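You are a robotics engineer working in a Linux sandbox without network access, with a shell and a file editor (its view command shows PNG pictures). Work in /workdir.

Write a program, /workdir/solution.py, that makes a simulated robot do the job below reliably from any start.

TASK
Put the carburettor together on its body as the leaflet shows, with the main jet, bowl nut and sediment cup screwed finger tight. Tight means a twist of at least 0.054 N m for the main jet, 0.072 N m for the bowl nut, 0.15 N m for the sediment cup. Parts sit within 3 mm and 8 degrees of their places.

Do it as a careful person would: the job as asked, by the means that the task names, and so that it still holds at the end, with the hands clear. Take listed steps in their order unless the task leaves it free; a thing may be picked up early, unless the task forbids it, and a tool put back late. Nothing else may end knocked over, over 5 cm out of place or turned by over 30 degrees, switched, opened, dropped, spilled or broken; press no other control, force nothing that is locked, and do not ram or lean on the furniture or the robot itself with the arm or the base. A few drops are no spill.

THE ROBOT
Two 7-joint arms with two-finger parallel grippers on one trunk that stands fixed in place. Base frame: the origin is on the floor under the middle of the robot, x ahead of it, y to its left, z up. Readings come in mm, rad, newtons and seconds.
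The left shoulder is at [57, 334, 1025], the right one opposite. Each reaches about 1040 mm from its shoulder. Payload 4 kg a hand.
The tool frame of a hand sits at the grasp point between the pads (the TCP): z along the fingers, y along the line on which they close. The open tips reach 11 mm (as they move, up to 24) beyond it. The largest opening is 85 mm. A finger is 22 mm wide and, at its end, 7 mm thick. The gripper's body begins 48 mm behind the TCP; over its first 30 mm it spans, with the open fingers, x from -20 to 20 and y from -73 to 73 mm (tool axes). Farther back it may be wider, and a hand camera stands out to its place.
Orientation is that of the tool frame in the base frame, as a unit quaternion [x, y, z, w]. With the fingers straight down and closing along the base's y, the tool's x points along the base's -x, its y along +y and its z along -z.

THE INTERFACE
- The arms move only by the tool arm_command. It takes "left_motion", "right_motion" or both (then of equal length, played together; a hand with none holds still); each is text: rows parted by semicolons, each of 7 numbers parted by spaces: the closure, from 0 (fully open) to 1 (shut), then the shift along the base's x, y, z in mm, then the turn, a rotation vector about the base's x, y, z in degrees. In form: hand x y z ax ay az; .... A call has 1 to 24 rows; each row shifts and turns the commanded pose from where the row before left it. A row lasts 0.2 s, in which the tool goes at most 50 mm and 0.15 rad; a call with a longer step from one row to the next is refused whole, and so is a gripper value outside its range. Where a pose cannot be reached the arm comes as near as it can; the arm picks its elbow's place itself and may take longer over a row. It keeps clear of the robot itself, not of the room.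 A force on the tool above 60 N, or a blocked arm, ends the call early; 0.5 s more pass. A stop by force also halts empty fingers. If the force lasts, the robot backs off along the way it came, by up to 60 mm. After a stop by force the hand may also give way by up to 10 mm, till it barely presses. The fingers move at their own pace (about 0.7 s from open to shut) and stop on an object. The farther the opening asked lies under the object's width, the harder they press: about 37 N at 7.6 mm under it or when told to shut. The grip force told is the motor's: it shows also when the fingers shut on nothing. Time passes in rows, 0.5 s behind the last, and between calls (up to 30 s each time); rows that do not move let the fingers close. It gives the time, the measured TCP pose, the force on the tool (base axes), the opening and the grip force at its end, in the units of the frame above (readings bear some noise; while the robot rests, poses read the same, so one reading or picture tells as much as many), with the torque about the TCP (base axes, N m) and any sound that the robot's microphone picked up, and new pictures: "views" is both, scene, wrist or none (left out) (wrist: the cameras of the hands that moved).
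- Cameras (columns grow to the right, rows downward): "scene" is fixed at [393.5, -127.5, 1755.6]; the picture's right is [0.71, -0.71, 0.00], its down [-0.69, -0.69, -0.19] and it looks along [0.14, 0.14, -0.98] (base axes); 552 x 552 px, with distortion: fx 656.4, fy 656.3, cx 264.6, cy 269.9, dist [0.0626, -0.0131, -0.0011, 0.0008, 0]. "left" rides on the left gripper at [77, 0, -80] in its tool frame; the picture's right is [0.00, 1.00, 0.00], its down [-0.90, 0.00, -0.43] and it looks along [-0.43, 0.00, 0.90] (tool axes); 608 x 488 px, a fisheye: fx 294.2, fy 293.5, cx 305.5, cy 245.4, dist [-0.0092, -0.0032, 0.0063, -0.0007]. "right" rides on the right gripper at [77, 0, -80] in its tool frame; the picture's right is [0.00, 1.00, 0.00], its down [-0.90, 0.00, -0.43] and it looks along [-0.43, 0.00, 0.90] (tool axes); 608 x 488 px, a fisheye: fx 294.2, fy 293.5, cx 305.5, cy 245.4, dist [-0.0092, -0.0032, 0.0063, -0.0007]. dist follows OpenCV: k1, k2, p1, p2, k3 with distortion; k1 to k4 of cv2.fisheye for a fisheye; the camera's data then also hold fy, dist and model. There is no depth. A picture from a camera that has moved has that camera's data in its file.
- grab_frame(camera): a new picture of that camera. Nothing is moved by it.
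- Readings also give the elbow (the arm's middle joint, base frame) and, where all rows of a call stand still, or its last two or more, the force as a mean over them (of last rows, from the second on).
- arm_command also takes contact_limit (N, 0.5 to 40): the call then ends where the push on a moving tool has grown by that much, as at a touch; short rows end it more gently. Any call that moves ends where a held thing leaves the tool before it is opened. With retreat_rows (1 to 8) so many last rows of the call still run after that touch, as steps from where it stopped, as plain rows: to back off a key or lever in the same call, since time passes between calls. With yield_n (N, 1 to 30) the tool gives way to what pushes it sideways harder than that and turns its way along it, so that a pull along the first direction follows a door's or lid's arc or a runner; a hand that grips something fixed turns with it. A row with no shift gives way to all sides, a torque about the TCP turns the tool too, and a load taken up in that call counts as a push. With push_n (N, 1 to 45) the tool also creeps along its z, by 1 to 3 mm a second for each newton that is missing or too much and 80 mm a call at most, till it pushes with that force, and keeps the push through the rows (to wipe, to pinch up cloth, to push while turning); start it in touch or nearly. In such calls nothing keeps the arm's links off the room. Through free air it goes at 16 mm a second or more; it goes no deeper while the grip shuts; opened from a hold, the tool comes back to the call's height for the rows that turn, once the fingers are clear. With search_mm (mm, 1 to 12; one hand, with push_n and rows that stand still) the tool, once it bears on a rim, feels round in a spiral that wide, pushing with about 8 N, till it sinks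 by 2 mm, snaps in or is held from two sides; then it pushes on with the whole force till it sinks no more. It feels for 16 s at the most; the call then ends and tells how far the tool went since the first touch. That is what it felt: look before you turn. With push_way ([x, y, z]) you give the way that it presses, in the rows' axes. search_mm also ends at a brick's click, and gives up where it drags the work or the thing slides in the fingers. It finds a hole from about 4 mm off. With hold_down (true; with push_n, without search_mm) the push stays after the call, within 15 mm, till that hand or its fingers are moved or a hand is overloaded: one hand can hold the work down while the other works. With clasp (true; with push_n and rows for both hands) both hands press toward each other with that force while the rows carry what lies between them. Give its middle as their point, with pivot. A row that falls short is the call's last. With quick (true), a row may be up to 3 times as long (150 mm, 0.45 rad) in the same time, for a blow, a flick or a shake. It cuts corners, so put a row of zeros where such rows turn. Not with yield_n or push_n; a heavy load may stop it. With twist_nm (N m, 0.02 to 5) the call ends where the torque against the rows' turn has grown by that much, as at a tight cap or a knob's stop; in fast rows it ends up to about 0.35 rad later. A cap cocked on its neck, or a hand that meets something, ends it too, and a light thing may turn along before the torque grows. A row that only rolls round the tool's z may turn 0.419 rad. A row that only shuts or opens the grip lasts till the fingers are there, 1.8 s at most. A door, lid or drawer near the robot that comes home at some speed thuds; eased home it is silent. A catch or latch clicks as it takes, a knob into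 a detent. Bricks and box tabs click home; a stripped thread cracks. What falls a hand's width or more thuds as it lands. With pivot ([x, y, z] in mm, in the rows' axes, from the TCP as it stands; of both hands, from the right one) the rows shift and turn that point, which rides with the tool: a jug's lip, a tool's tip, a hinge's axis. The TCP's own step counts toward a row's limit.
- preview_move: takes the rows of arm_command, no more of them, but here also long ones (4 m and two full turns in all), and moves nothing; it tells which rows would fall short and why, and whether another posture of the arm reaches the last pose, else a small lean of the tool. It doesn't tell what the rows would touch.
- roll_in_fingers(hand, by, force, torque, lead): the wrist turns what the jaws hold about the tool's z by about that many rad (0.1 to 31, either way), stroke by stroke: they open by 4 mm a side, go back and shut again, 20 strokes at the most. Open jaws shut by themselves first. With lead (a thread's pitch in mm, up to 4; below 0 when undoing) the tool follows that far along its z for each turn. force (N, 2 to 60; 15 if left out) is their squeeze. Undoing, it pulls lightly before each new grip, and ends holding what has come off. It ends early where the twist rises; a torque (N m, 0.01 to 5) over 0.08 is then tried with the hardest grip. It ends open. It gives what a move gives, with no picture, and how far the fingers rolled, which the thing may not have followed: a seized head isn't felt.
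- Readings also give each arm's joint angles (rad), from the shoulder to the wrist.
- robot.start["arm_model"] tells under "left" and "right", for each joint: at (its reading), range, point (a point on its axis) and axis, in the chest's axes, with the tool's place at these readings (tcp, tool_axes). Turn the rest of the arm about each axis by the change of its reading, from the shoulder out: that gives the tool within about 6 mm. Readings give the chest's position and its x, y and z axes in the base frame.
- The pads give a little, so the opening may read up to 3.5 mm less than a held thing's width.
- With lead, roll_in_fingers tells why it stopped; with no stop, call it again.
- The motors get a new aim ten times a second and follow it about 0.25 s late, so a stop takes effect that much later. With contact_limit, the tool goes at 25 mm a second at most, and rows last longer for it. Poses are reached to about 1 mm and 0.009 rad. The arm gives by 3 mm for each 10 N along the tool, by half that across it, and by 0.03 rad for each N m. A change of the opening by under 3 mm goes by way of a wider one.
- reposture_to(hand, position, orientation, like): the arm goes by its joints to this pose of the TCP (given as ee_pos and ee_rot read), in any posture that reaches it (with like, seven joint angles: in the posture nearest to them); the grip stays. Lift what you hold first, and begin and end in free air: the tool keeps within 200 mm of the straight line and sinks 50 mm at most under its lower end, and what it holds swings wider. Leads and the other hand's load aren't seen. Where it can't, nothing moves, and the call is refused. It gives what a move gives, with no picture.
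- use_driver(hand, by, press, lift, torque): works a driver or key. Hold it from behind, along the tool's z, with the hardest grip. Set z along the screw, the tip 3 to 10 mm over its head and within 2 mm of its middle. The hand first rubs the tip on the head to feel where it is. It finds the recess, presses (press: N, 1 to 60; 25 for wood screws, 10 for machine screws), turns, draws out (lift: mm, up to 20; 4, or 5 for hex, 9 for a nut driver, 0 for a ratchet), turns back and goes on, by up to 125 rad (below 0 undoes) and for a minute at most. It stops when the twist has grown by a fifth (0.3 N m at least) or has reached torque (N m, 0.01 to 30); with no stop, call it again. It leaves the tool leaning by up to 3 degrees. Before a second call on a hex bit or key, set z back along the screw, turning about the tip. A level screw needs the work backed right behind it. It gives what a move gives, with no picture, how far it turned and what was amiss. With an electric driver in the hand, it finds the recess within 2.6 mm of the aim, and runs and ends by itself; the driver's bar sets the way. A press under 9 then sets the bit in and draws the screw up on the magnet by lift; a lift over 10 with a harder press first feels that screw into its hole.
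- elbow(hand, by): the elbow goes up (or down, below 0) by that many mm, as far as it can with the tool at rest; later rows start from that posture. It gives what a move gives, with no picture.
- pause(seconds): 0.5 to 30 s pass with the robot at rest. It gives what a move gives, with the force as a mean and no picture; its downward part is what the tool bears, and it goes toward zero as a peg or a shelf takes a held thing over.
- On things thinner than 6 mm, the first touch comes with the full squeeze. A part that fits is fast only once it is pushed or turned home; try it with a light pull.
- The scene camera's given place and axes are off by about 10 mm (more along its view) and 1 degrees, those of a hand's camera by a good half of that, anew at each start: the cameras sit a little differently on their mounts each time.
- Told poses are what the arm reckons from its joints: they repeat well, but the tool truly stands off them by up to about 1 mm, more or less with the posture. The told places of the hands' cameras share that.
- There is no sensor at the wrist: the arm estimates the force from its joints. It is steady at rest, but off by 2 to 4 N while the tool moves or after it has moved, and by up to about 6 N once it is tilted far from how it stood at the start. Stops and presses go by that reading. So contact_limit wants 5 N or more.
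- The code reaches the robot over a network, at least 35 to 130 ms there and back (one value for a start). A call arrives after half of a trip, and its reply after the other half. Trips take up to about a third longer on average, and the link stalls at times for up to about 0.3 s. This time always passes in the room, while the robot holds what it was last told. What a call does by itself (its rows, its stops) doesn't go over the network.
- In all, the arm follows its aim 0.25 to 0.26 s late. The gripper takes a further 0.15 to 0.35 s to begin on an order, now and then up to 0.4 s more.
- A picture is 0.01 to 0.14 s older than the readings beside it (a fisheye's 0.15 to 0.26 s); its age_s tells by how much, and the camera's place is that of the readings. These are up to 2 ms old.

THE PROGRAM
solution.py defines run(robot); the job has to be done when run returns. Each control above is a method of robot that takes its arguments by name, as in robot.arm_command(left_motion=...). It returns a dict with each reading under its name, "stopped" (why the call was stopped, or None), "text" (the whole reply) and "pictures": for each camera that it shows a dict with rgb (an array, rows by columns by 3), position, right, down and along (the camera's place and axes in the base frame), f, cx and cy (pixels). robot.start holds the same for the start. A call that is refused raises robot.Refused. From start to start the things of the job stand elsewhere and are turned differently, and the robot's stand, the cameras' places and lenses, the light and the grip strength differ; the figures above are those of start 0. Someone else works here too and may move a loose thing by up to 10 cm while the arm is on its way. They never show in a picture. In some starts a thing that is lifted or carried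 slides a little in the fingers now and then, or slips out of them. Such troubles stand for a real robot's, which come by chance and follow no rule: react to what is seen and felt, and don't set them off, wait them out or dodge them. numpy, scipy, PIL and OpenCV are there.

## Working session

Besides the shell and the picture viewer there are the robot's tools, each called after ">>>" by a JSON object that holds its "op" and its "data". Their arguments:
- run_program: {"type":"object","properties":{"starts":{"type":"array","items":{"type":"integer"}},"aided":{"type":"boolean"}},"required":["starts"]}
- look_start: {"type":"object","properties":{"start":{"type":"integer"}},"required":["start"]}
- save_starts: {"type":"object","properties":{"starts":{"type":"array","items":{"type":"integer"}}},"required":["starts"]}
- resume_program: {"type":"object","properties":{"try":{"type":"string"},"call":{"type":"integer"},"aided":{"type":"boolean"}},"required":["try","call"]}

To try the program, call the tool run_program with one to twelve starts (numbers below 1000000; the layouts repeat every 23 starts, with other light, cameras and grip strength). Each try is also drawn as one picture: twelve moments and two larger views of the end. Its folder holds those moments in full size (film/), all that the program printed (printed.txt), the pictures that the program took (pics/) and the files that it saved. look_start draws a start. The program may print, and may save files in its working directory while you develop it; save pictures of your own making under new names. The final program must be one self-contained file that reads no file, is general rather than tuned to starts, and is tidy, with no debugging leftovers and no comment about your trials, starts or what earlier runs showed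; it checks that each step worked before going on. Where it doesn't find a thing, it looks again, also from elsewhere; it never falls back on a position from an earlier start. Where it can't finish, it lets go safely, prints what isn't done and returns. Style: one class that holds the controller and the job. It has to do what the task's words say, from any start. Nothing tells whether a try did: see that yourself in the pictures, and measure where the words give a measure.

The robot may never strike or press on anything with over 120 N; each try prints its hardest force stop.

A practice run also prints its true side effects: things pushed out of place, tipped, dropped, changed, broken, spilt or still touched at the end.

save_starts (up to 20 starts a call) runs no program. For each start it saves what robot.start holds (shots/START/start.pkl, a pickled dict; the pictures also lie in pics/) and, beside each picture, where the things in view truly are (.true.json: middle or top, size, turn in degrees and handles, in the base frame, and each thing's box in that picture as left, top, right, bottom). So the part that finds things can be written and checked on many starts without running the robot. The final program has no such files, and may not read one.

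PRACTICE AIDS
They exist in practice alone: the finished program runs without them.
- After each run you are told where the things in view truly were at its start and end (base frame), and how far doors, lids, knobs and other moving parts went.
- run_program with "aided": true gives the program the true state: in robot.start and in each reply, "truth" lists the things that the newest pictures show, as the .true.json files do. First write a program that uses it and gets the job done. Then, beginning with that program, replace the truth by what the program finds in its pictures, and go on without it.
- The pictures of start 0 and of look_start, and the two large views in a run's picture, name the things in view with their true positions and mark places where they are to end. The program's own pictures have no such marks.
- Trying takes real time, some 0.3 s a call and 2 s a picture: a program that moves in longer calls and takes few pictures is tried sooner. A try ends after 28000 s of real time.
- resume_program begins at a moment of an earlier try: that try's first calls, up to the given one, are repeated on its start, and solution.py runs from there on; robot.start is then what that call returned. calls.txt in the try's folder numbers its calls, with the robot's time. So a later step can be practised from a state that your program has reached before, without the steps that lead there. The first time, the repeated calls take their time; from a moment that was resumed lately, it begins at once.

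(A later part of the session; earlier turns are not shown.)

```bash
cd /workdir; ls -R runs/003_start0; head -20 runs/003_start0/printed.txt; cat runs/003_start0/calls.txt; grep -E "right_joint|right hand|allow" runs/003_start0/printed.txt
```

```text
runs/003_start0:
calls.txt
film
film.png
pics
printed.txt
solution.py

runs/003_start0/film:
00_0s.png
01_0s.png
02_7s.png
03_7s.png
04_7s.png
05_7s.png
06_13s.png
07_13s.png
08_13s.png
09_13s.png
10_15s.png
11_15s.png

runs/003_start0/pics:
000_left.json
000_left.png
000_right.json
000_right.png
000_scene.json
000_scene.png
003_right.json
003_right.png
006_right.json
006_right.png
008_right.json
008_right.png
010_right.json
010_right.png
013_right.json
013_right.png
015_right.json
015_right.png
/workdir/runs/003_start0 ['.link', 'solution.py', 'printed.txt', 'pics'] 3.13.15 (main, Aug  5 2026, 12:25:43) [GCC 15.3.0] 2 True
['Refused', 'start']
time_s: 1.6
left_ee_pos: [399.4, 449.9, 1100.5]
left_ee_rot: [0.001, 1.0, -0.002, 0.003]
left_wrist_force: [0.5, -0.3, 0.3]
left_ft_torque: [0.14, -0.01, 0.04]
left_finger_gap: 85.3
left_finger_force: 0.1
left_joint angles: [-1.335, 0.562, -1.653, 1.539, 0.56, 1.637, 2.854]
left_elbow: [99.0, 546.0, 1383.9]
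right_ee_pos: [431.0, -160.5, 1103.1]
right_ee_rot: [-0.001, 1.0, 0.0, 0.0]
right_wrist_force: [0.3, -0.2, -0.3]
right_ft_torque: [0.1, 0.0, -0.03]
right_finger_gap: 85.3
right_finger_force: 0.1
right_joint angles: [-0.084, 0.297, -0.709, 1.398, 0.19, 1.515, 2.529]
right_elbow: [178.1, -347.1, 1427.9]
left joints allow a turn about the tool's z of: [0.698, -6.283]
1 1.6 s arm_command
2 3.7 s arm_command
3 3.8 s grab_frame
4 6.7 s arm_command
5 6.8 s grab_frame
6 7.8 s arm_command
7 7.9 s grab_frame
8 10.7 s arm_command
9 10.8 s grab_frame
10 12.7 s arm_command
11 12.8 s grab_frame
12 14.7 s arm_command
13 14.7 s grab_frame
right_joint angles: [-0.084, 0.297, -0.709, 1.398, 0.19, 1.515, 2.529]
left joints allow a turn about the tool's z of: [0.698, -6.283]
right_joint angles: [-0.333, 0.637, -1.115, 1.557, 0.609, 0.969, 3.061]
right joints allow a turn about the tool's z of: [6.283, -0.349]
right_joint angles: [0.269, 0.705, -0.093, 1.822, 0.625, -0.747, 2.838]
right joints allow a turn about the tool's z of: [6.283, -2.793]
right_joint angles: [0.421, 0.859, 0.096, 1.749, 0.581, -0.869, 2.779]
right joints allow a turn about the tool's z of: [6.283, -2.443]
right_joint angles: [-0.098, 0.972, -1.063, 1.381, 0.979, 0.857, 2.857]
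right joints allow a turn about the tool's z of: [6.283, -0.349]
right_joint angles: [0.234, 1.333, -1.508, 0.621, 1.389, 1.63, 3.065]
right hand out of reach, approached as far as the arm can: row 4 (row 4: joint 7 at its end (1 is at the shoulder); short by 15.0 mm and 0.105 rad)
right joints allow a turn about the tool's z of: [6.109, 0.0]
right_joint angles: [0.258, 1.414, -1.794, 0.599, 1.676, 1.735, 3.061]
right hand out of reach, approached as far as the arm can: row 1 (row 1: joint 7 at its end (1 is at the shoulder); short by 35.0 mm and 0.087 rad)
right joints allow a turn about the tool's z of: [6.109, 0.0]
```

View /workdir/runs/003_start0/film.png

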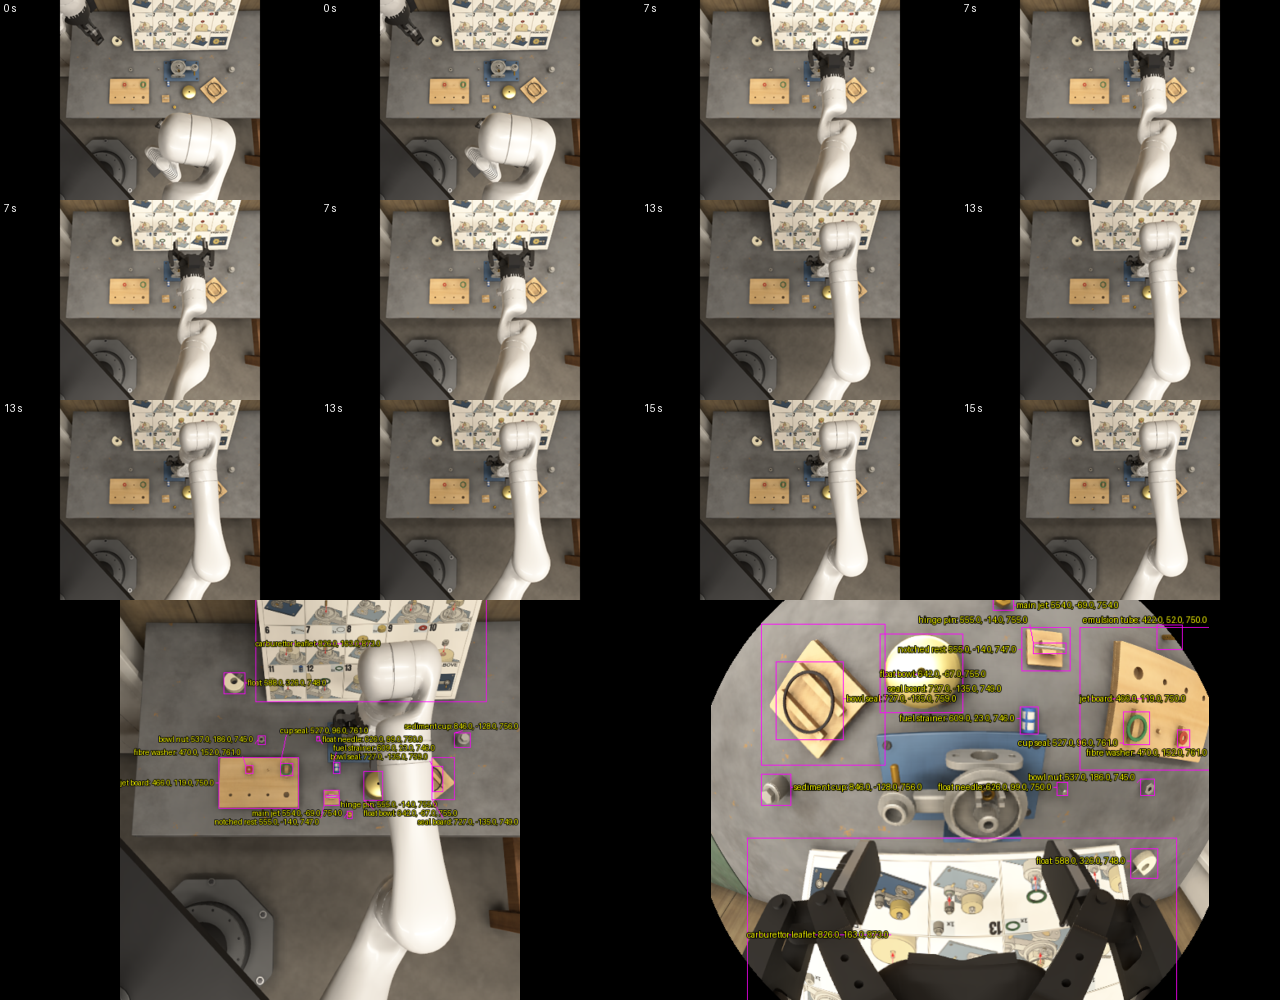

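```bash
cd /workdir; python3 -c "
import cv2, numpy as np
a=[cv2.imread(f'runs/003_start0/pics/{n:03d}_right.png')[::-1,::-1] for n in (6,8,15)]
cv2.imwrite('v/a.png',cv2.resize(a[0][60:488,60:560],None,fx=3.2,fy=3.2,interpolation=cv2.INTER_CUBIC))
cv2.imwrite('v/b.png',cv2.resize(a[1][60:488,30:590],None,fx=3,fy=3,interpolation=cv2.INTER_CUBIC))
cv2.imwrite('v/c.png',cv2.resize(a[2][150:420,130:450],None,fx=4,fy=4,interpolation=cv2.INTER_CUBIC))
"
```

```text
(no output)
```

View /workdir/v/a.png

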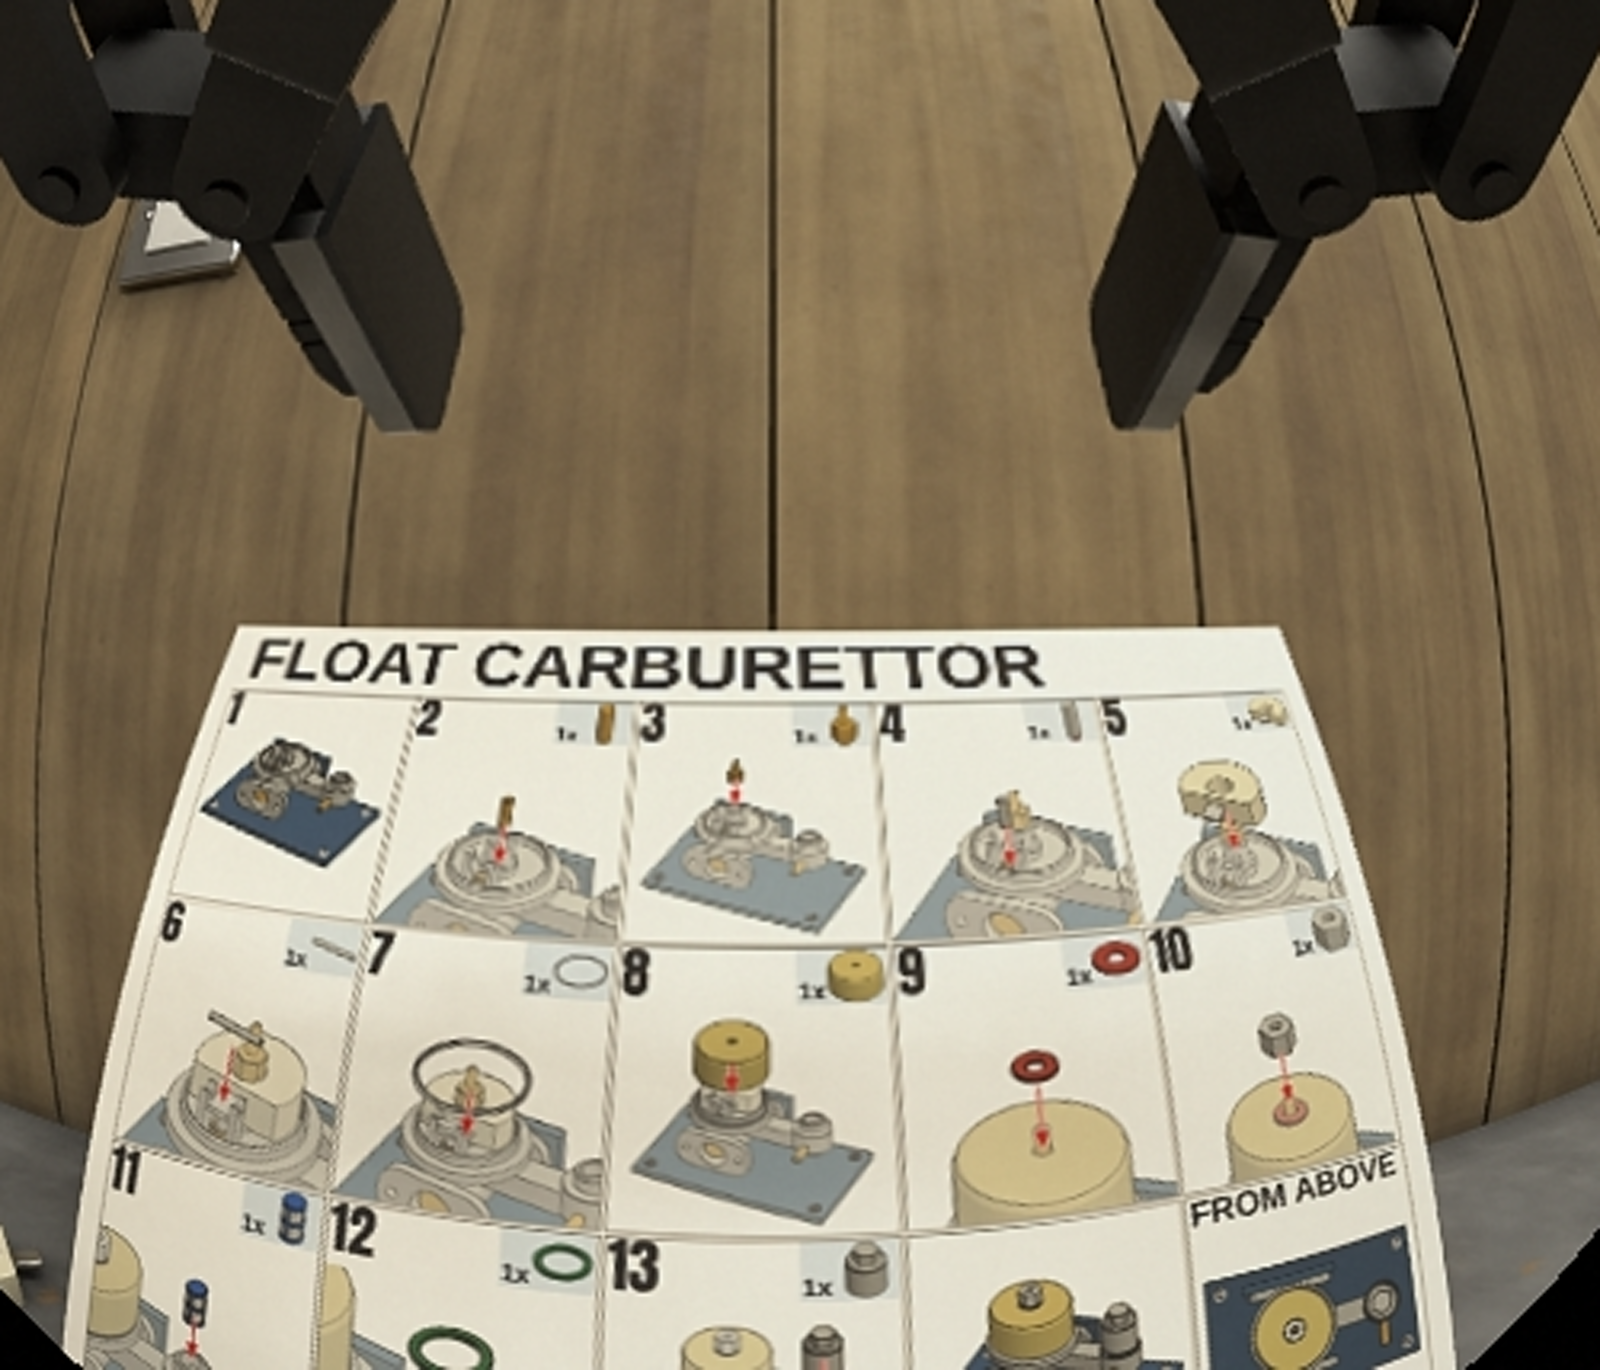

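View /workdir/v/c.png

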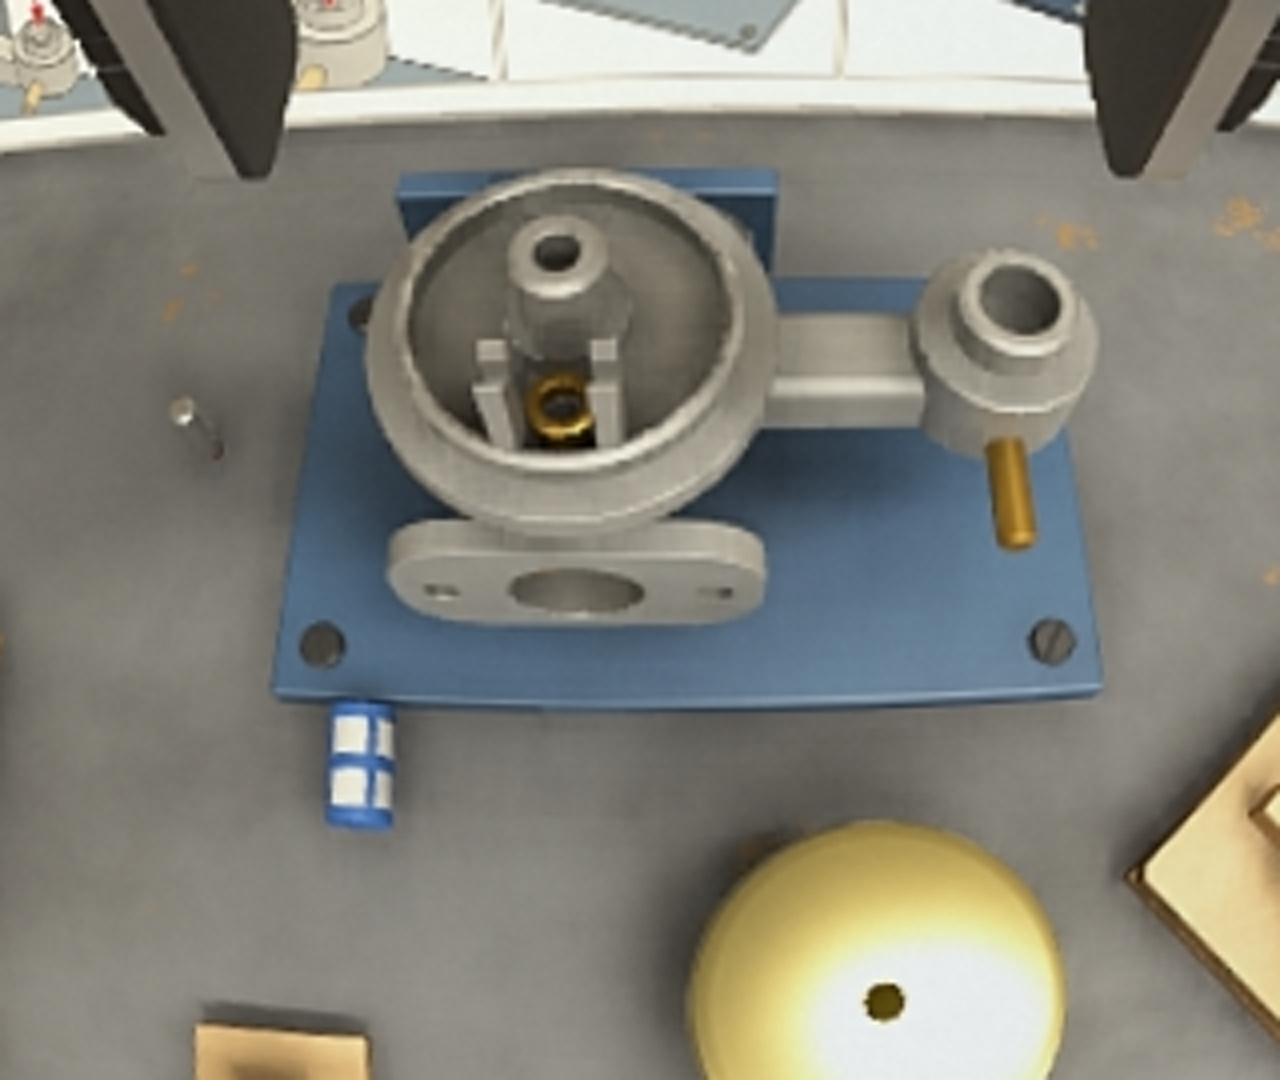

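```bash
mkdir -p /workdir/dev && cd /workdir/dev && cat > base.py <<'EOF'
import numpy as np, cv2, json, pickle
from scipy.spatial.transform import Rotation as Rot

def loadpic(path):
    d=json.load(open(path+'.json')); d['rgb']=cv2.imread(path+'.png')[:,:,::-1].copy()
    return d
def camR(p):
    R=np.array([p['right'],p['down'],p['along']],float).T
    u,_,vt=np.linalg.svd(R); return u@vt
def project(p,X,R=None,t=None):
    R=camR(p) if R is None else R; t=np.array(p['position']) if t is None else t
    c=(np.asarray(X,float)-t)@R
    k=p['dist']
    if p['model']=='fisheye':
        r=np.hypot(c[...,0],c[...,1])+1e-9; th=np.arctan2(r,c[...,2]); t2=th*th
        s=th*(1+t2*(k[0]+t2*(k[1]+t2*(k[2]+t2*k[3]))))/r
        x,y=c[...,0]*s,c[...,1]*s
    else:
        x,y=c[...,0]/c[...,2],c[...,1]/c[...,2]; r2=x*x+y*y; s=1+r2*(k[0]+r2*(k[1]+r2*k[4]))
        x,y=x*s+2*k[2]*x*y+k[3]*(r2+2*x*x), y*s+k[2]*(r2+2*y*y)+2*k[3]*x*y
    return np.stack([p['f']*x+p['cx'],p['fy']*y+p['cy']],-1)
def rays(p,uv,R=None):
    R=camR(p) if R is None else R
    uv=np.asarray(uv,float); k=np.array(p['dist'],float)
    x=(uv[...,0]-p['cx'])/p['f']; y=(uv[...,1]-p['cy'])/p['fy']
    if p['model']=='fisheye':
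        td=np.hypot(x,y)+1e-9; th=td.copy()
        for _ in range(8):
            t2=th*th; th=td/(1+t2*(k[0]+t2*(k[1]+t2*(k[2]+t2*k[3]))))
        d=np.stack([x/td*np.sin(th),y/td*np.sin(th),np.cos(th)],-1)
    else:
        a,b=x.copy(),y.copy()
        for _ in range(8):
            r2=a*a+b*b; s=1+r2*(k[0]+r2*(k[1]+r2*k[4]))
            a,b=(x-2*k[2]*a*b-k[3]*(r2+2*a*a))/s,(y-k[2]*(r2+2*b*b)-2*k[3]*a*b)/s
        d=np.stack([a,b,np.ones_like(a)],-1); d/=np.linalg.norm(d,axis=-1,keepdims=True)
    return d@R.T
def hit(p,uv,z,R=None,t=None):
    t=np.array(p['position']) if t is None else t
    d=rays(p,uv,R); return t+d*((z-t[2])/d[...,2:3])
def truth(s):
    T={}
    for c in ['scene','left','right']:
        for t in json.load(open(f'/workdir/shots/{s}/pics/000_{c}.true.json'))['things']: T[t['name']]=t
    return T
def start(s): return pickle.load(open(f'/workdir/shots/{s}/start.pkl','rb'))
EOF
cat > bodies.py <<'EOF'
from base import *
from scipy.optimize import least_squares
out={}
for s in range(23):
    d=start(s); p=d['pictures']['scene']
    th=[t for t in json.load(open(f'/workdir/shots/{s}/pics/000_scene.true.json'))['things'] if 'box' in t and 'size' in t and max(t['size'])<60]
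    X=np.array([t['centre'] for t in th]); uv=np.array([[(t['box'][0]+t['box'][2])/2,(t['box'][1]+t['box'][3])/2] for t in th])
    R0=camR(p); t0=np.array(p['position'])
    f=lambda x: np.r_[(project(p,X,Rot.from_rotvec(x[:3]).as_matrix()@R0,t0+x[3:])-uv).ravel(),x[:3]/0.02,x[3:]/15]
    x=least_squares(f,np.zeros(6),loss='soft_l1').x
    R=Rot.from_rotvec(x[:3]).as_matrix()@R0; t=t0+x[3:]
    gx,gy=np.meshgrid(np.arange(100,1100.),np.arange(-1000,500.))
    m=project(p,np.stack([gx,gy,gx*0+745],-1),R,t).astype(np.float32)
    o=cv2.remap(p['rgb'],m[...,0],m[...,1],cv2.INTER_LINEAR).astype(float)+5
    b=np.log(o[...,2]/o[...,0]); mk=(b>0.5).astype(np.uint8)
    n,l,st,c=cv2.connectedComponentsWithStats(cv2.morphologyEx(mk,cv2.MORPH_OPEN,np.ones((3,3))))
    i=1+np.argmax(st[1:,4]); pts=np.argwhere(l==i)[:,::-1]
    (cx,cy),(w,h),a=cv2.minAreaRect(pts.astype(np.float32))
    if w<h: w,h,a=h,w,a+90
    a=(a+180)%180-180
    c=np.array([cx+100,cy-1000]); u=np.array([np.cos(np.radians(a)),np.sin(np.radians(a))])
    post=c-13*u; boss=c+52*u
    D=lambda q,y: np.hypot(q[0]-60,q[1]-y)
    print(s,c.round(),round(w),round(h),round(a),'post R %.0f L %.0f boss R %.0f L %.0f'%(D(post,-330),D(post,330),D(boss,-330),D(boss,330)), 'cam err',np.degrees(x[:3]).round(1),x[3:].round())
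    out[s]=[*c,a]
json.dump(out,open('bodies.json','w'))
EOF
python3 bodies.py
```

```text
Traceback (most recent call last):
  File "/workdir/dev/bodies.py", line 17, in <module>
    i=1+np.argmax(st[1:,4]); pts=np.argwhere(l==i)[:,::-1]
        ~~~~~~~~~^^^^^^^^^^
ValueError: attempt to get argmax of an empty sequence
```

```bash
cd /workdir/dev && sed -i 's/mk=(b>0.5)/mk=(b-np.median(b[o.sum(-1)>100])>0.45)/' bodies.py && python3 bodies.py
```

```text
0 [644.  61.] 85 40 -113 post R 714 L 643 boss R 660 L 647 cam err [ 0.2 -0.2  0. ] [-10.   1.   0.]
1 [728. -81.] 153 87 -45 post R 707 L 771 boss R 736 L 835 cam err [-0.6 -0.3  0.5] [ 7.  3. -1.]
2 [693.  26.] 153 90 -45 post R 723 L 690 boss R 742 L 751 cam err [-0.6 -0.5  0.4] [ 1. 16.  6.]
3 [692. -45.] 152 88 -45 post R 689 L 723 boss R 713 L 786 cam err [-0.8 -1.2 -0.4] [-10.  -4.  -0.]
4 [ 406. -522.] 154 91 -90 post R 390 L 908 boss R 424 L 968 cam err [-0.2  0.8  0.8] [-6. -0. -0.]
5 [697. -41.] 154 101 -45 post R 695 L 725 boss R 719 L 787 cam err [-0.4 -0.2 -1. ] [ -5.  -0. -12.]
6 [ 408. -172.] 152 86 -90 post R 387 L 600 boss R 363 L 654 cam err [ 0.5 -0.3  0.2] [  2.  -7. -31.]
7 [ 406. -523.] 154 91 -90 post R 390 L 908 boss R 424 L 969 cam err [ 0.7  0.4 -0.3] [ -9. -15.   6.]
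8 [ 383. -605.] 130 63 -61 post R 412 L 976 boss R 473 L 1041 cam err [0.1 1.2 0.3] [-2.  6. -7.]
9 [ 509. -422.] 152 92 -90 post R 456 L 865 boss R 472 L 921 cam err [-0.1  0.3  0.3] [ 6. -2.  1.]
10 [692. -48.] 154 90 -45 post R 687 L 724 boss R 712 L 787 cam err [-0.2 -0.9  0. ] [-10.  24. -10.]
11 [ 405. -472.] 154 92 -90 post R 368 L 861 boss R 396 L 921 cam err [ 0.   0.2 -0.2] [8. 3. 4.]
12 [ 692. -117.] 154 91 -45 post R 661 L 761 boss R 691 L 825 cam err [-0.1 -0.9 -0.4] [-2.  3. -4.]
13 [691. -48.] 155 93 -45 post R 686 L 723 boss R 711 L 786 cam err [-0.3  0.6 -0.8] [ 4. 17. -5.]
14 [697. -40.] 153 103 -45 post R 695 L 724 boss R 720 L 787 cam err [-0.1 -0.  -0.3] [13.  8. -2.]
15 [ 459. -121.] 151 89 -90 post R 456 L 593 boss R 429 L 643 cam err [ 0.7  0.1 -0.6] [-8. 10. 16.]
16 [ 456. -472.] 154 92 -90 post R 416 L 883 boss R 441 L 941 cam err [-0.7  1.4 -0.2] [ 1. -5.  3.]
17 [692. -47.] 153 91 -45 post R 688 L 723 boss R 713 L 786 cam err [ 0.2 -0.1  1. ] [3. 4. 4.]
18 [ 512. -421.] 153 96 -91 post R 459 L 866 boss R 473 L 921 cam err [ 0.6  0.1 -0.1] [-2. -0. -9.]
19 [ 490. -169.] 156 71 -101 post R 466 L 651 boss R 434 L 692 cam err [ 0.8 -0.3  0.5] [7. 7. 5.]
20 [ 407. -522.] 153 92 -90 post R 390 L 907 boss R 424 L 968 cam err [ 0.1 -0.4  0.1] [ 8. 13. -8.]
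21 [ 455. -472.] 155 92 -90 post R 416 L 883 boss R 440 L 941 cam err [-0.4  0.6  0.8] [-1. -8.  0.]
22 [692. -45.] 155 95 -45 post R 689 L 722 boss R 713 L 785 cam err [ 0.3 -0.6  0.2] [ 24.   4. -11.]
```

```bash
cd /workdir/dev && cat > kin.py <<'EOF'
from base import *
def rot(v): return Rot.from_rotvec(v).as_matrix()
def down(yaw,tilt=0):
    return rot([0,0,np.radians(yaw)])@rot([0,-np.radians(tilt),0])@np.diag([-1.,1,-1])
class Arm:
    def __init__(s,st,h):
        m=st['arm_model'][h]; s.at=np.array(m['at']); s.rng=np.array(m['range'])
        C=np.array(st['chest axes']).T; c=np.array(st['chest position'])
        s.pt=np.array(m['point'])@C.T+c; s.ax=np.array(m['axis'])@C.T; s.ax/=np.linalg.norm(s.ax,axis=1)[:,None]
        s.tcp=C@m['tcp']+c; s.R=C@np.array(m['tool_axes']).T
    def fk(s,q):
        Rs=Rot.from_rotvec(s.ax*(np.array(q)-s.at)[:,None]).as_matrix()
        R=np.eye(3); t=np.zeros(3); P=[];A=[]
        for i in range(7):
            P.append(R@s.pt[i]+t); A.append(R@s.ax[i])
            t=R@(s.pt[i]-Rs[i]@s.pt[i])+t; R=R@Rs[i]
        return R@s.tcp+t,R@s.R,np.array(P),np.array(A)
    def ik(s,p,R,q,n=200):
        q=np.array(q,float)
        for _ in range(n):
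            t,Q,P,A=s.fk(q); e=np.r_[p-t,300*Rot.from_matrix(R@Q.T).as_rotvec()]
            if np.linalg.norm(e)<0.05: break
            J=np.vstack([np.cross(A,t-P).T,300*A.T])
            dq=J.T@np.linalg.solve(J@J.T+100*np.eye(6),e)
            q=np.clip(q+dq/max(1,abs(dq).max()/0.2),s.rng[:,0],s.rng[:,1])
        return q,np.linalg.norm(e)
if __name__=='__main__':
    for k in (0,4):
      st=start(k)
      for h in ('left','right'):
        a=Arm(st,h); print(k,h,a.at, a.pt.round(1).tolist(), a.ax.round(3).tolist())
    st=start(0); a=Arm(st,'right')
    print(a.fk([0.258, 1.414, -1.794, 0.599, 1.676, 1.735, 3.061])[0],'vs 681.9, 12.8, 874.7')
    print(a.fk([0.421, 0.859, 0.096, 1.749, 0.581, -0.869, 2.779])[0],'vs 720 50 950')
    t,Q,P,A=a.fk(np.zeros(7)); print(t,Q,P.round(1),A.round(3))
    for z in (770,830,860,900):
        for r in range(700,760,5):
            q,e=a.ik(np.array([60+r*np.cos(.4),-330+r*np.sin(.4),z]),down(0),a.at)
            if e>0.5: print(z,r,e,q.round(2)); break
    for k in range(23): print(k,start(k)['right_joint angles'],start(k)['left_joint angles'])
EOF
python3 kin.py
```

```text
0 left [-0.58172  0.5428  -1.2884   1.38701  0.51924  1.58546  2.48762] [[60.0, 330.1, 896.2], [57.0, 334.6, 1024.6], [144.3, 399.6, 1204.7], [231.7, 455.0, 1388.0], [393.8, 323.8, 1394.3], [477.7, 259.3, 1395.9], [477.7, 259.1, 1228.5]] [[0.0, 0.0, -1.0], [-0.549, 0.836, 0.0], [0.432, 0.284, 0.856], [0.534, 0.685, -0.496], [0.794, -0.608, 0.015], [0.608, 0.794, 0.0], [0.0, -0.0, -1.0]]
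0 right [-0.0836   0.29601 -0.7086   1.39853  0.19129  1.51547  2.52898] [[60.0, -329.9, 896.2], [59.6, -335.3, 1024.6], [120.2, -346.7, 1225.8], [177.8, -346.7, 1428.3], [344.4, -221.7, 1418.2], [430.8, -160.6, 1412.4], [430.8, -160.4, 1245.0]] [[0.0, 0.0, 1.0], [0.083, 0.997, 0.0], [-0.291, 0.024, -0.957], [-0.557, 0.809, 0.19], [-0.816, -0.575, 0.054], [-0.576, 0.818, 0.0], [-0.001, -0.001, 1.0]]
4 left [ 0.82624  0.44244 -0.0295   1.46677  0.01309  1.23168  2.28481] [[60.0, 329.9, 896.6], [64.0, 333.5, 1025.0], [129.7, 271.7, 1215.1], [185.9, 201.3, 1405.3], [309.9, 48.5, 1336.3], [375.2, -27.1, 1301.1], [375.1, -27.4, 1133.7]] [[0.0, 0.0, -1.0], [0.735, 0.678, 0.0], [0.29, -0.315, 0.904], [0.753, 0.658, -0.013], [0.618, -0.713, -0.332], [0.756, 0.655, -0.0], [0.0, -0.001, -1.0]]
4 right [ 0.70808  0.35901  1.45089  1.47009 -0.35727  1.62316 -2.42479] [[60.2, -330.1, 896.6], [63.7, -334.2, 1025.0], [124.0, -290.9, 1222.0], [184.2, -238.3, 1416.7], [345.3, -370.4, 1425.4], [425.4, -439.5, 1430.9], [425.6, -439.3, 1263.4]] [[0.0, 0.0, 1.0], [-0.651, 0.759, 0.0], [-0.267, -0.229, -0.936], [0.628, 0.696, -0.349], [-0.754, 0.654, -0.052], [0.655, 0.755, 0.0], [-0.0, -0.0, 1.0]]
[681.77757508  12.2759747  873.57267685] vs 681.9, 12.8, 874.7
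[719.17930369  51.26292692 948.6137476 ] vs 720 50 950
[  60.10542502 -328.60996747 2069.28690174] [[-1.00000084e+00 -6.09754084e-05  9.85969643e-05]
 [ 6.13822345e-05 -1.00000077e+00 -1.33778118e-04]
 [ 9.79452187e-05 -1.34542154e-04  1.00000041e+00]] [[  60.  -329.9  896.2]
 [  60.1 -335.3 1024.6]
 [  60.  -341.6 1234.9]
 [  60.  -335.3 1445.4]
 [  60.  -328.9 1653.8]
 [  60.  -328.7 1759.8]
 [  60.1 -328.6 1927.2]] [[ 0.  0.  1.]
 [-0.  1.  0.]
 [-0. -0. -1.]
 [-0.  1.  0.]
 [-0.  0. -1.]
 [-0.  1.  0.]
 [-0.  0. -1.]]
770 735 28.070287748491 [ 0.4   1.51 -0.47  0.03  0.47  1.65  2.75]
830 730 52.392484266014954 [ 0.41  1.45 -0.42  0.03  0.42  1.76  2.76]
860 725 57.05828021636502 [ 0.41  1.41 -0.41  0.03  0.42  1.8   2.76]
900 715 47.32533941589392 [ 0.41  1.35 -0.43  0.03  0.44  1.85  2.76]
0 [-0.084, 0.297, -0.709, 1.398, 0.192, 1.515, 2.529] [-0.581, 0.543, -1.288, 1.388, 0.52, 1.585, 2.487]
1 [-0.604, 0.696, -1.267, 1.463, 0.665, 1.461, 2.477] [-0.12, 0.487, -0.703, 1.333, 0.311, 1.433, 2.574]
2 [0.155, 0.339, -0.49, 1.386, 0.159, 1.456, 2.501] [-0.661, 0.6, -1.36, 1.531, 0.588, 1.485, 2.429]
3 [-0.049, 0.326, -0.735, 1.316, 0.216, 1.576, 2.485] [-0.087, 0.232, -0.597, 1.511, 0.131, 1.438, 2.627]
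4 [0.709, 0.36, 1.45, 1.47, -0.358, 1.623, -2.424] [0.826, 0.442, -0.03, 1.466, 0.012, 1.232, 2.285]
5 [-0.337, 0.539, -0.841, 1.419, 0.401, 1.361, 2.625] [-0.103, 0.52, -0.712, 1.36, 0.335, 1.384, 2.536]
6 [-0.824, 0.464, -1.381, 1.442, 0.456, 1.6, 2.621] [0.454, 0.654, -0.222, 0.785, 0.134, 1.712, 2.529]
7 [-0.469, 0.382, 0.367, 1.368, -0.134, 1.417, -2.309] [0.567, 0.417, -0.372, 1.445, 0.152, 1.307, 2.19]
8 [0.396, 0.246, 0.949, 1.44, -0.197, 1.557, -2.601] [0.84, 0.412, -0.014, 1.319, 0.005, 1.408, 2.286]
9 [-0.148, 0.22, 0.55, 1.473, -0.113, 1.482, -2.443] [0.867, 0.377, 0.061, 1.164, -0.023, 1.602, 2.33]
10 [-0.183, 0.532, -0.833, 1.356, 0.389, 1.419, 2.505] [-0.464, 0.295, -0.709, 1.618, 0.197, 1.302, 2.866]
11 [-0.271, 0.417, 0.581, 1.321, -0.227, 1.466, -2.307] [0.721, 0.646, -0.164, 0.969, 0.099, 1.536, 2.286]
12 [-0.829, 0.496, -1.436, 1.436, 0.494, 1.627, 2.583] [0.038, 0.494, -0.515, 1.316, 0.241, 1.391, 2.595]
13 [-0.075, 0.314, -0.728, 1.384, 0.208, 1.52, 2.503] [0.014, 0.311, -0.614, 1.407, 0.178, 1.48, 2.519]
14 [-0.314, 0.461, -0.846, 1.445, 0.346, 1.391, 2.597] [-0.667, 0.482, -1.248, 1.464, 0.457, 1.517, 2.571]
15 [-0.178, 0.517, -0.81, 1.351, 0.37, 1.428, 2.525] [-0.143, 0.543, -0.777, 1.395, 0.379, 1.356, 2.501]
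16 [-0.525, -0.017, 0.002, 1.663, 0.0, 1.496, -2.616] [0.826, 0.358, 0.017, 1.25, -0.005, 1.534, 2.334]
17 [0.152, 0.365, -0.524, 1.4, 0.182, 1.424, 2.468] [-0.082, 0.222, -0.562, 1.564, 0.119, 1.391, 2.649]
18 [-0.063, 0.182, 0.613, 1.607, -0.106, 1.386, -2.456] [0.885, 0.431, 0.014, 1.15, -0.007, 1.56, 2.269]
19 [0.112, 0.34, -0.565, 1.307, 0.18, 1.546, 2.487] [-0.365, 0.363, -0.712, 1.578, 0.244, 1.292, 2.759]
20 [-0.11, 0.506, 0.663, 1.353, -0.312, 1.388, -2.372] [0.667, 0.654, -0.286, 0.949, 0.173, 1.557, 2.243]
21 [-0.257, 0.431, 0.553, 1.316, -0.223, 1.456, -2.347] [0.805, 0.639, 0.068, 0.714, -0.04, 1.791, 2.382]
22 [0.012, 0.305, -0.604, 1.422, 0.173, 1.466, 2.529] [0.005, 0.29, -0.583, 1.461, 0.159, 1.436, 2.55]
```

```bash
cd /workdir/dev && python3 -c "
from base import *
for s in range(23):
    T=truth(s)
    for n in ('door lever','light switch rocker'):
        if n in T: print(s,T[n])
" | cut -c1-250 | head -12
cat > explore.py <<'EOF'
import numpy as np, pickle, time, json
from scipy.spatial.transform import Rotation as Rot
def rot(v): return Rot.from_rotvec(v).as_matrix()
def pose(psi,tilt=0):
    "tilt>0: fingers lean toward the camera's side (camera goes up)"
    return rot([0,0,np.radians(psi)])@rot([0,-np.radians(tilt),0])@np.diag([1.,-1,-1])
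class X:
    def __init__(s,robot):
        s.robot=robot; s.r=robot.start; s.g={'left':0,'right':0}; s.shots=[]; s.t0=time.time()
        s.T={t['name']:t for t in robot.start.get('truth',{}).get('things',[])} if isinstance(robot.start.get('truth'),dict) else {t['name']:t for t in robot.start.get('truth',[])}
    def P(s,h='right'): return np.array(s.r[h+'_ee_pos'])
    def R(s,h='right'): return Rot.from_quat(s.r[h+'_ee_rot']).as_matrix()
    def rows(s,rows,h='right',**kw):
        for i in range(0,len(rows),24):
            s.r=s.robot.arm_command(**{h+'_motion':';'.join(' '.join('%.4f'%v for v in r) for r in rows[i:i+24])},**kw)
            if s.r['stopped'] or 'out of reach' in s.r['text']: print('STOP',s.r['stopped'],[l for l in s.r['text'].split('\n') if 'reach' in l]); break
    def go(s,p=None,R=None,h='right',step=45,**kw):
        d=np.zeros(3) if p is None else np.array(p)-s.P(h)
        w=np.zeros(3) if R is None else Rot.from_matrix(R@s.R(h).T).as_rotvec()
        n=int(max(np.linalg.norm(d)/step, np.linalg.norm(w)/0.14))+1
        s.rows([[s.g[h],*(d/n),*np.degrees(w/n)]]*n,h,**kw)
    def pause(s,t=0.5): s.r=s.robot.pause(seconds=t)
    def grip(s,g,h='right'):
        s.g[h]=g; s.rows([[g,0,0,0,0,0,0]],h)
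    def state(s,tag='',h='right'):
        r=s.r; print('%.1f/%.1f'%(r['time_s'],time.time()-s.t0),tag,r[h+'_ee_pos'],r[h+'_ee_rot'],'F',r[h+'_wrist_force'],'T',r[h+'_ft_torque'],'gap',r[h+'_finger_gap'],r[h+'_finger_force'],'q',r[h+'_joint angles'])
    def shot(s,tag,h='right'):
        s.pause(); p=s.robot.grab_frame(camera=h)['pictures'][h]
        p.update(tag=tag,P=s.P(h),R=s.R(h),gap=s.r[h+'_finger_gap'],q=s.r[h+'_joint angles'])
        s.shots.append(p); pickle.dump(s.shots,open('shots.pkl','wb')); s.state(tag,h)
    def psi(s):
        x=s.R()[:,0]; return np.degrees(np.arctan2(x[1],x[0]))
    def turn_home(s):
        q7=s.r['right_joint angles'][6]; n=int(abs(q7)/0.4)+1
        s.rows([[s.g['right'],0,0,0,0,0,-np.degrees(q7)/n]]*n)
    def view(s,target,psi,tilt,dist,tag,el=0):
        "camera's axis (turned by el toward the tcp) through target"
        R=pose(psi,tilt); a=np.radians(25.5+el)
        s.go(np.array(target)-R@(np.array([77,0,-80])+dist*np.array([-np.sin(a),0,np.cos(a)])),R); s.shot(tag)
EOF
cd /workdir; cat > solution.py <<'EOF'
import sys; sys.path.insert(0,'/workdir/dev')
from explore import *
def run(robot):
    x=X(robot); print(type(robot.start['truth']), list(x.T))
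    x.go([300,400,1150],h='left'); x.state('left','left')
    x.turn_home(); x.state('turned')
    post=np.array([509,-409,810.])
    x.go([480,-409,1000],pose(0)); x.state('a')
    for i in range(3): x.pause(); x.state('p')
    for i in range(3): x.rows([[0,0,0,0,0,0,0]]); x.state('z')
    for i in range(3): x.rows([[0,0.3,0,0,0,0,0]]); x.state('0.3')
    for g in (0,0.25,0.5,0.7,0.8,0.9,0.95,1.0,0.9,0.5):
        x.grip(g); x.state('g%.2f'%g); x.shot('grip %.2f'%g)
    x.grip(0)
    for psi in (0,45,90,135):
        x.go([509,-409,870],pose(psi)); x.shot('ring %d'%psi)
    for psi in (90,45,0,-45,-90,-135):
        x.go([509,-409,845],pose(psi)); x.shot('ring2 %d'%psi)
    x.go([509,-409,900],pose(-90))
    for psi,tilt,d in ((-90,20,170),(-90,-20,160),(0,20,170),(0,-20,170),(90,20,170),(90,-20,160),(150,-25,140),(150,0,150)):
        x.view(post,psi,tilt,d,'tilt %d %d'%(psi,tilt))
    x.go([450,-409,950],pose(0))
EOF
```

```text
4 {'name': 'door lever', 'centre': [616.0, 162.0, 1021.0], 'handles': [[538.0, 192.0, 1022.0]], 'moves': 'turns', 'axis': [-1.0, 0.0, 0.0], 'pivot': [596.0, 122.0, 1020.0], 'now': -0.0, 'shut_open': [0.0, 40.0], 'box': [625, 315, 633, 329]}
7 {'name': 'door lever', 'centre': [616.0, 161.0, 1021.0], 'handles': [[538.0, 192.0, 1022.0]], 'moves': 'turns', 'axis': [-1.0, 0.0, 0.0], 'pivot': [596.0, 122.0, 1020.0], 'now': -0.0, 'shut_open': [0.0, 40.0]}
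8 {'name': 'door lever', 'centre': [616.0, 112.0, 1021.0], 'handles': [[538.0, 142.0, 1022.0]], 'moves': 'turns', 'axis': [-1.0, 0.0, 0.0], 'pivot': [596.0, 72.0, 1020.0], 'now': -0.0, 'shut_open': [0.0, 40.0], 'box': [618, 309, 633, 340]}
10 {'name': 'door lever', 'centre': [357.0, 585.0, 1021.0], 'handles': [[280.0, 552.0, 1022.0]], 'moves': 'turns', 'axis': [-0.71, -0.71, 0.0], 'pivot': [371.0, 543.0, 1020.0], 'now': -0.0, 'shut_open': [0.0, 40.0]}
10 {'name': 'light switch rocker', 'centre': [662.0, 379.0, 1243.0], 'handles': [[662.0, 379.0, 1223.0]], 'moves': 'turns', 'axis': [0.71, -0.71, 0.0], 'pivot': [663.0, 380.0, 1243.0], 'now': 7.0, 'shut_open': [-7.0, 7.0]}
11 {'name': 'door lever', 'centre': [616.0, 212.0, 1021.0], 'handles': [[538.0, 242.0, 1022.0]], 'moves': 'turns', 'axis': [-1.0, 0.0, 0.0], 'pivot': [596.0, 172.0, 1020.0], 'now': -0.0, 'shut_open': [0.0, 40.0]}
12 {'name': 'door lever', 'centre': [357.0, 514.0, 1021.0], 'handles': [[280.0, 481.0, 1022.0]], 'moves': 'turns', 'axis': [-0.71, -0.71, 0.0], 'pivot': [371.0, 472.0, 1020.0], 'now': -0.0, 'shut_open': [0.0, 40.0]}
14 {'name': 'door lever', 'centre': [357.0, 585.0, 1021.0], 'handles': [[280.0, 552.0, 1022.0]], 'moves': 'turns', 'axis': [-0.71, -0.71, 0.0], 'pivot': [371.0, 543.0, 1020.0], 'now': -0.0, 'shut_open': [0.0, 40.0]}
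16 {'name': 'door lever', 'centre': [666.0, 212.0, 1021.0], 'handles': [[588.0, 242.0, 1022.0]], 'moves': 'turns', 'axis': [-1.0, 0.0, 0.0], 'pivot': [646.0, 172.0, 1020.0], 'now': -0.0, 'shut_open': [0.0, 40.0], 'box': [602, 359, 624, 391]}
17 {'name': 'door lever', 'centre': [357.0, 585.0, 1021.0], 'handles': [[280.0, 552.0, 1022.0]], 'moves': 'turns', 'axis': [-0.71, -0.71, 0.0], 'pivot': [371.0, 543.0, 1020.0], 'now': -0.0, 'shut_open': [0.0, 40.0]}
17 {'name': 'light switch rocker', 'centre': [662.0, 379.0, 1243.0], 'handles': [[662.0, 379.0, 1223.0]], 'moves': 'turns', 'axis': [0.71, -0.71, 0.0], 'pivot': [663.0, 380.0, 1243.0], 'now': 7.0, 'shut_open': [-7.0, 7.0]}
19 {'name': 'door lever', 'centre': [716.0, 511.0, 1021.0], 'handles': [[638.0, 542.0, 1022.0]], 'moves': 'turns', 'axis': [-1.0, 0.0, 0.0], 'pivot': [696.0, 472.0, 1020.0], 'now': -0.0, 'shut_open': [0.0, 40.0], 'box': [612, 349, 627, 376]}
```

>>> {"op": "run_program", "data": {"starts": [18], "aided": true}}

```text
start 18: the program ran to its end; ended at 100 s after 99 calls; force stops 0; side effects: none; picture: runs/004_start18/film.png
truly, at the start (base frame, mm): emulsion tube middle [425.0, -86.0, 750.0], turned 176.0 degrees; float needle middle [362.0, -418.0, 750.0], turned -148.0 degrees; float middle [371.0, -473.0, 748.0], turned 20.0 degrees; hinge pin middle [386.0, -357.0, 755.0], turned -82.0 degrees; bowl seal middle [386.0, -603.0, 759.0], turned -59.0 degrees; float bowl middle [530.0, -653.0, 755.0], turned -161.0 degrees; fibre washer middle [490.0, -183.0, 761.0], turned -86.0 degrees; fuel strainer middle [364.0, -168.0, 751.0], turned 28.0 degrees; cup seal middle [496.0, -262.0, 761.0], turned -86.0 degrees; main jet middle [476.0, -74.0, 754.0], turned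 4.0 degrees; bowl nut middle [336.0, -263.0, 745.0], turned -138.0 degrees; sediment cup middle [556.0, -745.0, 756.0], turned 43.0 degrees; seal board middle [386.0, -603.0, 749.0], turned -59.0 degrees; notched rest middle [385.0, -357.0, 747.0], turned -82.0 degrees; jet board middle [465.0, -205.0, 750.0], turned -86.0 degrees; carburettor leaflet middle [690.0, -409.0, 873.0], turned -90.0 degrees
truly, at the end (base frame, mm): emulsion tube middle [425.0, -86.0, 750.0], turned 176.0 degrees; float needle middle [362.0, -418.0, 750.0], turned -148.0 degrees; float middle [371.0, -473.0, 748.0], turned 20.0 degrees; hinge pin middle [386.0, -357.0, 755.0], turned -82.0 degrees; bowl seal middle [386.0, -603.0, 759.0], turned -59.0 degrees; float bowl middle [530.0, -653.0, 755.0], turned -161.0 degrees; fibre washer middle [490.0, -183.0, 761.0], turned -86.0 degrees; fuel strainer middle [364.0, -168.0, 751.0], turned 28.0 degrees; cup seal middle [496.0, -262.0, 761.0], turned -86.0 degrees; main jet middle [476.0, -74.0, 754.0], turned 4.0 degrees; bowl nut middle [336.0, -263.0, 745.0], turned -138.0 degrees; sediment cup middle [556.0, -745.0, 756.0], turned 43.0 degrees; notched rest middle [385.0, -357.0, 747.0], turned -82.0 degrees; carburettor leaflet middle [690.0, -409.0, 873.0], turned -90.0 degrees; seal board middle [386.0, -603.0, 749.0], turned -59.0 degrees; jet board middle [465.0, -205.0, 750.0], turned -86.0 degrees
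.001, 0.001] F [0.8, -0.2, -0.8] T [-0.04, 0.17, -0.19] gap 85.0 0.0 q [-0.866, 1.044, -1.321, 1.738, 1.07, 1.272, 0.845]
56.6/84.2 ring2 45 [509.1, -408.9, 844.6] [0.924, 0.383, 0.0, 0.0] F [0.5, -1.9, -1.6] T [0.16, 0.07, -0.13] gap 85.0 0.1 q [-0.838, 0.953, -1.19, 1.74, 0.967, 1.164, 0.136]
59.5/89.4 ring2 0 [509.5, -409.0, 844.9] [1.0, 0.0, -0.001, -0.001] F [0.9, 0.9, -0.5] T [-0.26, 0.06, -0.09] gap 85.0 0.1 q [-0.777, 0.848, -1.016, 1.738, 0.824, 1.049, -0.538]
62.4/94.6 ring2 -45 [508.8, -408.7, 845.2] [0.924, -0.383, 0.0, 0.0] F [1.4, -0.5, -0.4] T [-0.01, 0.08, -0.12] gap 85.0 0.1 q [-0.695, 0.757, -0.836, 1.745, 0.675, 0.951, -1.203]
65.3/100.6 ring2 -90 [508.4, -409.6, 845.0] [0.708, -0.706, -0.001, 0.001] F [0.1, -0.4, -0.7] T [0.08, -0.09, -0.12] gap 85.0 0.0 q [-0.586, 0.684, -0.634, 1.749, 0.508, 0.878, -1.841]
68.2/105.9 ring2 -135 [509.1, -409.2, 845.4] [-0.382, 0.924, 0.001, 0.0] F [-0.3, -1.4, 0.2] T [0.2, -0.2, -0.1] gap 85.0 0.0 q [-0.459, 0.632, -0.424, 1.752, 0.333, 0.829, -2.478]
72.2/113.5 tilt -90 20 [508.1, -379.7, 877.2] [-0.696, 0.696, -0.123, -0.125] F [0.3, -1.2, 0.3] T [0.08, -0.01, 0.06] gap 85.0 0.1 q [-0.194, 0.616, -0.48, 1.749, 0.721, 1.056, -2.229]
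75.2/119.8 tilt -90 -20 [509.3, -423.5, 873.5] [0.697, -0.696, -0.124, -0.125] F [0.5, 0.7, -0.3] T [-0.08, -0.09, -0.15] gap 85.0 0.1 q [-0.902, 0.799, -0.824, 1.606, 0.248, 1.028, -1.477]
79.5/125.7 tilt 0 20 [480.0, -409.0, 877.7] [0.985, -0.001, 0.174, 0.002] F [0.4, 1.1, 0.3] T [-0.21, 0.14, -0.27] gap 85.0 0.1 q [-0.997, 0.571, -1.044, 2.15, 1.031, 0.529, -0.757]
82.2/131.6 tilt 0 -20 [530.9, -409.3, 880.2] [0.985, -0.002, -0.172, 0.0] F [-0.8, -0.1, -1.9] T [-0.07, -0.16, -0.03] gap 85.0 0.0 q [-0.464, 0.913, -0.691, 1.232, 0.494, 1.527, -0.227]
86.5/138.1 tilt 90 20 [508.7, -438.1, 877.6] [0.696, 0.697, 0.123, -0.121] F [1.5, 0.9, -0.2] T [-0.16, 0.1, -0.09] gap 85.0 0.1 q [-1.08, 1.056, -1.3, 1.578, 0.696, 1.223, 1.312]
89.5/143.2 tilt 90 -20 [509.5, -394.1, 873.0] [0.697, 0.696, -0.125, 0.12] F [-0.4, -1.0, -0.7] T [0.04, -0.09, -0.05] gap 85.0 0.1 q [-0.494, 0.796, -0.969, 1.742, 1.018, 1.286, 0.709]
92.8/149.6 tilt 150 -25 [505.0, -406.9, 859.7] [0.25, 0.944, -0.055, 0.208] F [-1.5, 0.8, 0.6] T [-0.15, -0.12, -0.08] gap 85.0 0.0 q [-0.808, 0.745, -1.143, 2.157, 1.496, 0.897, 1.34]
95.3/153.3 tilt 150 0 [520.3, -415.6, 864.9] [0.26, 0.966, 0.0, 0.002] F [-0.1, -0.4, -1.4] T [-0.05, -0.03, -0.08] gap 85.0 0.1 q [-0.852, 0.967, -1.253, 1.677, 0.972, 1.248, 1.988]
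```

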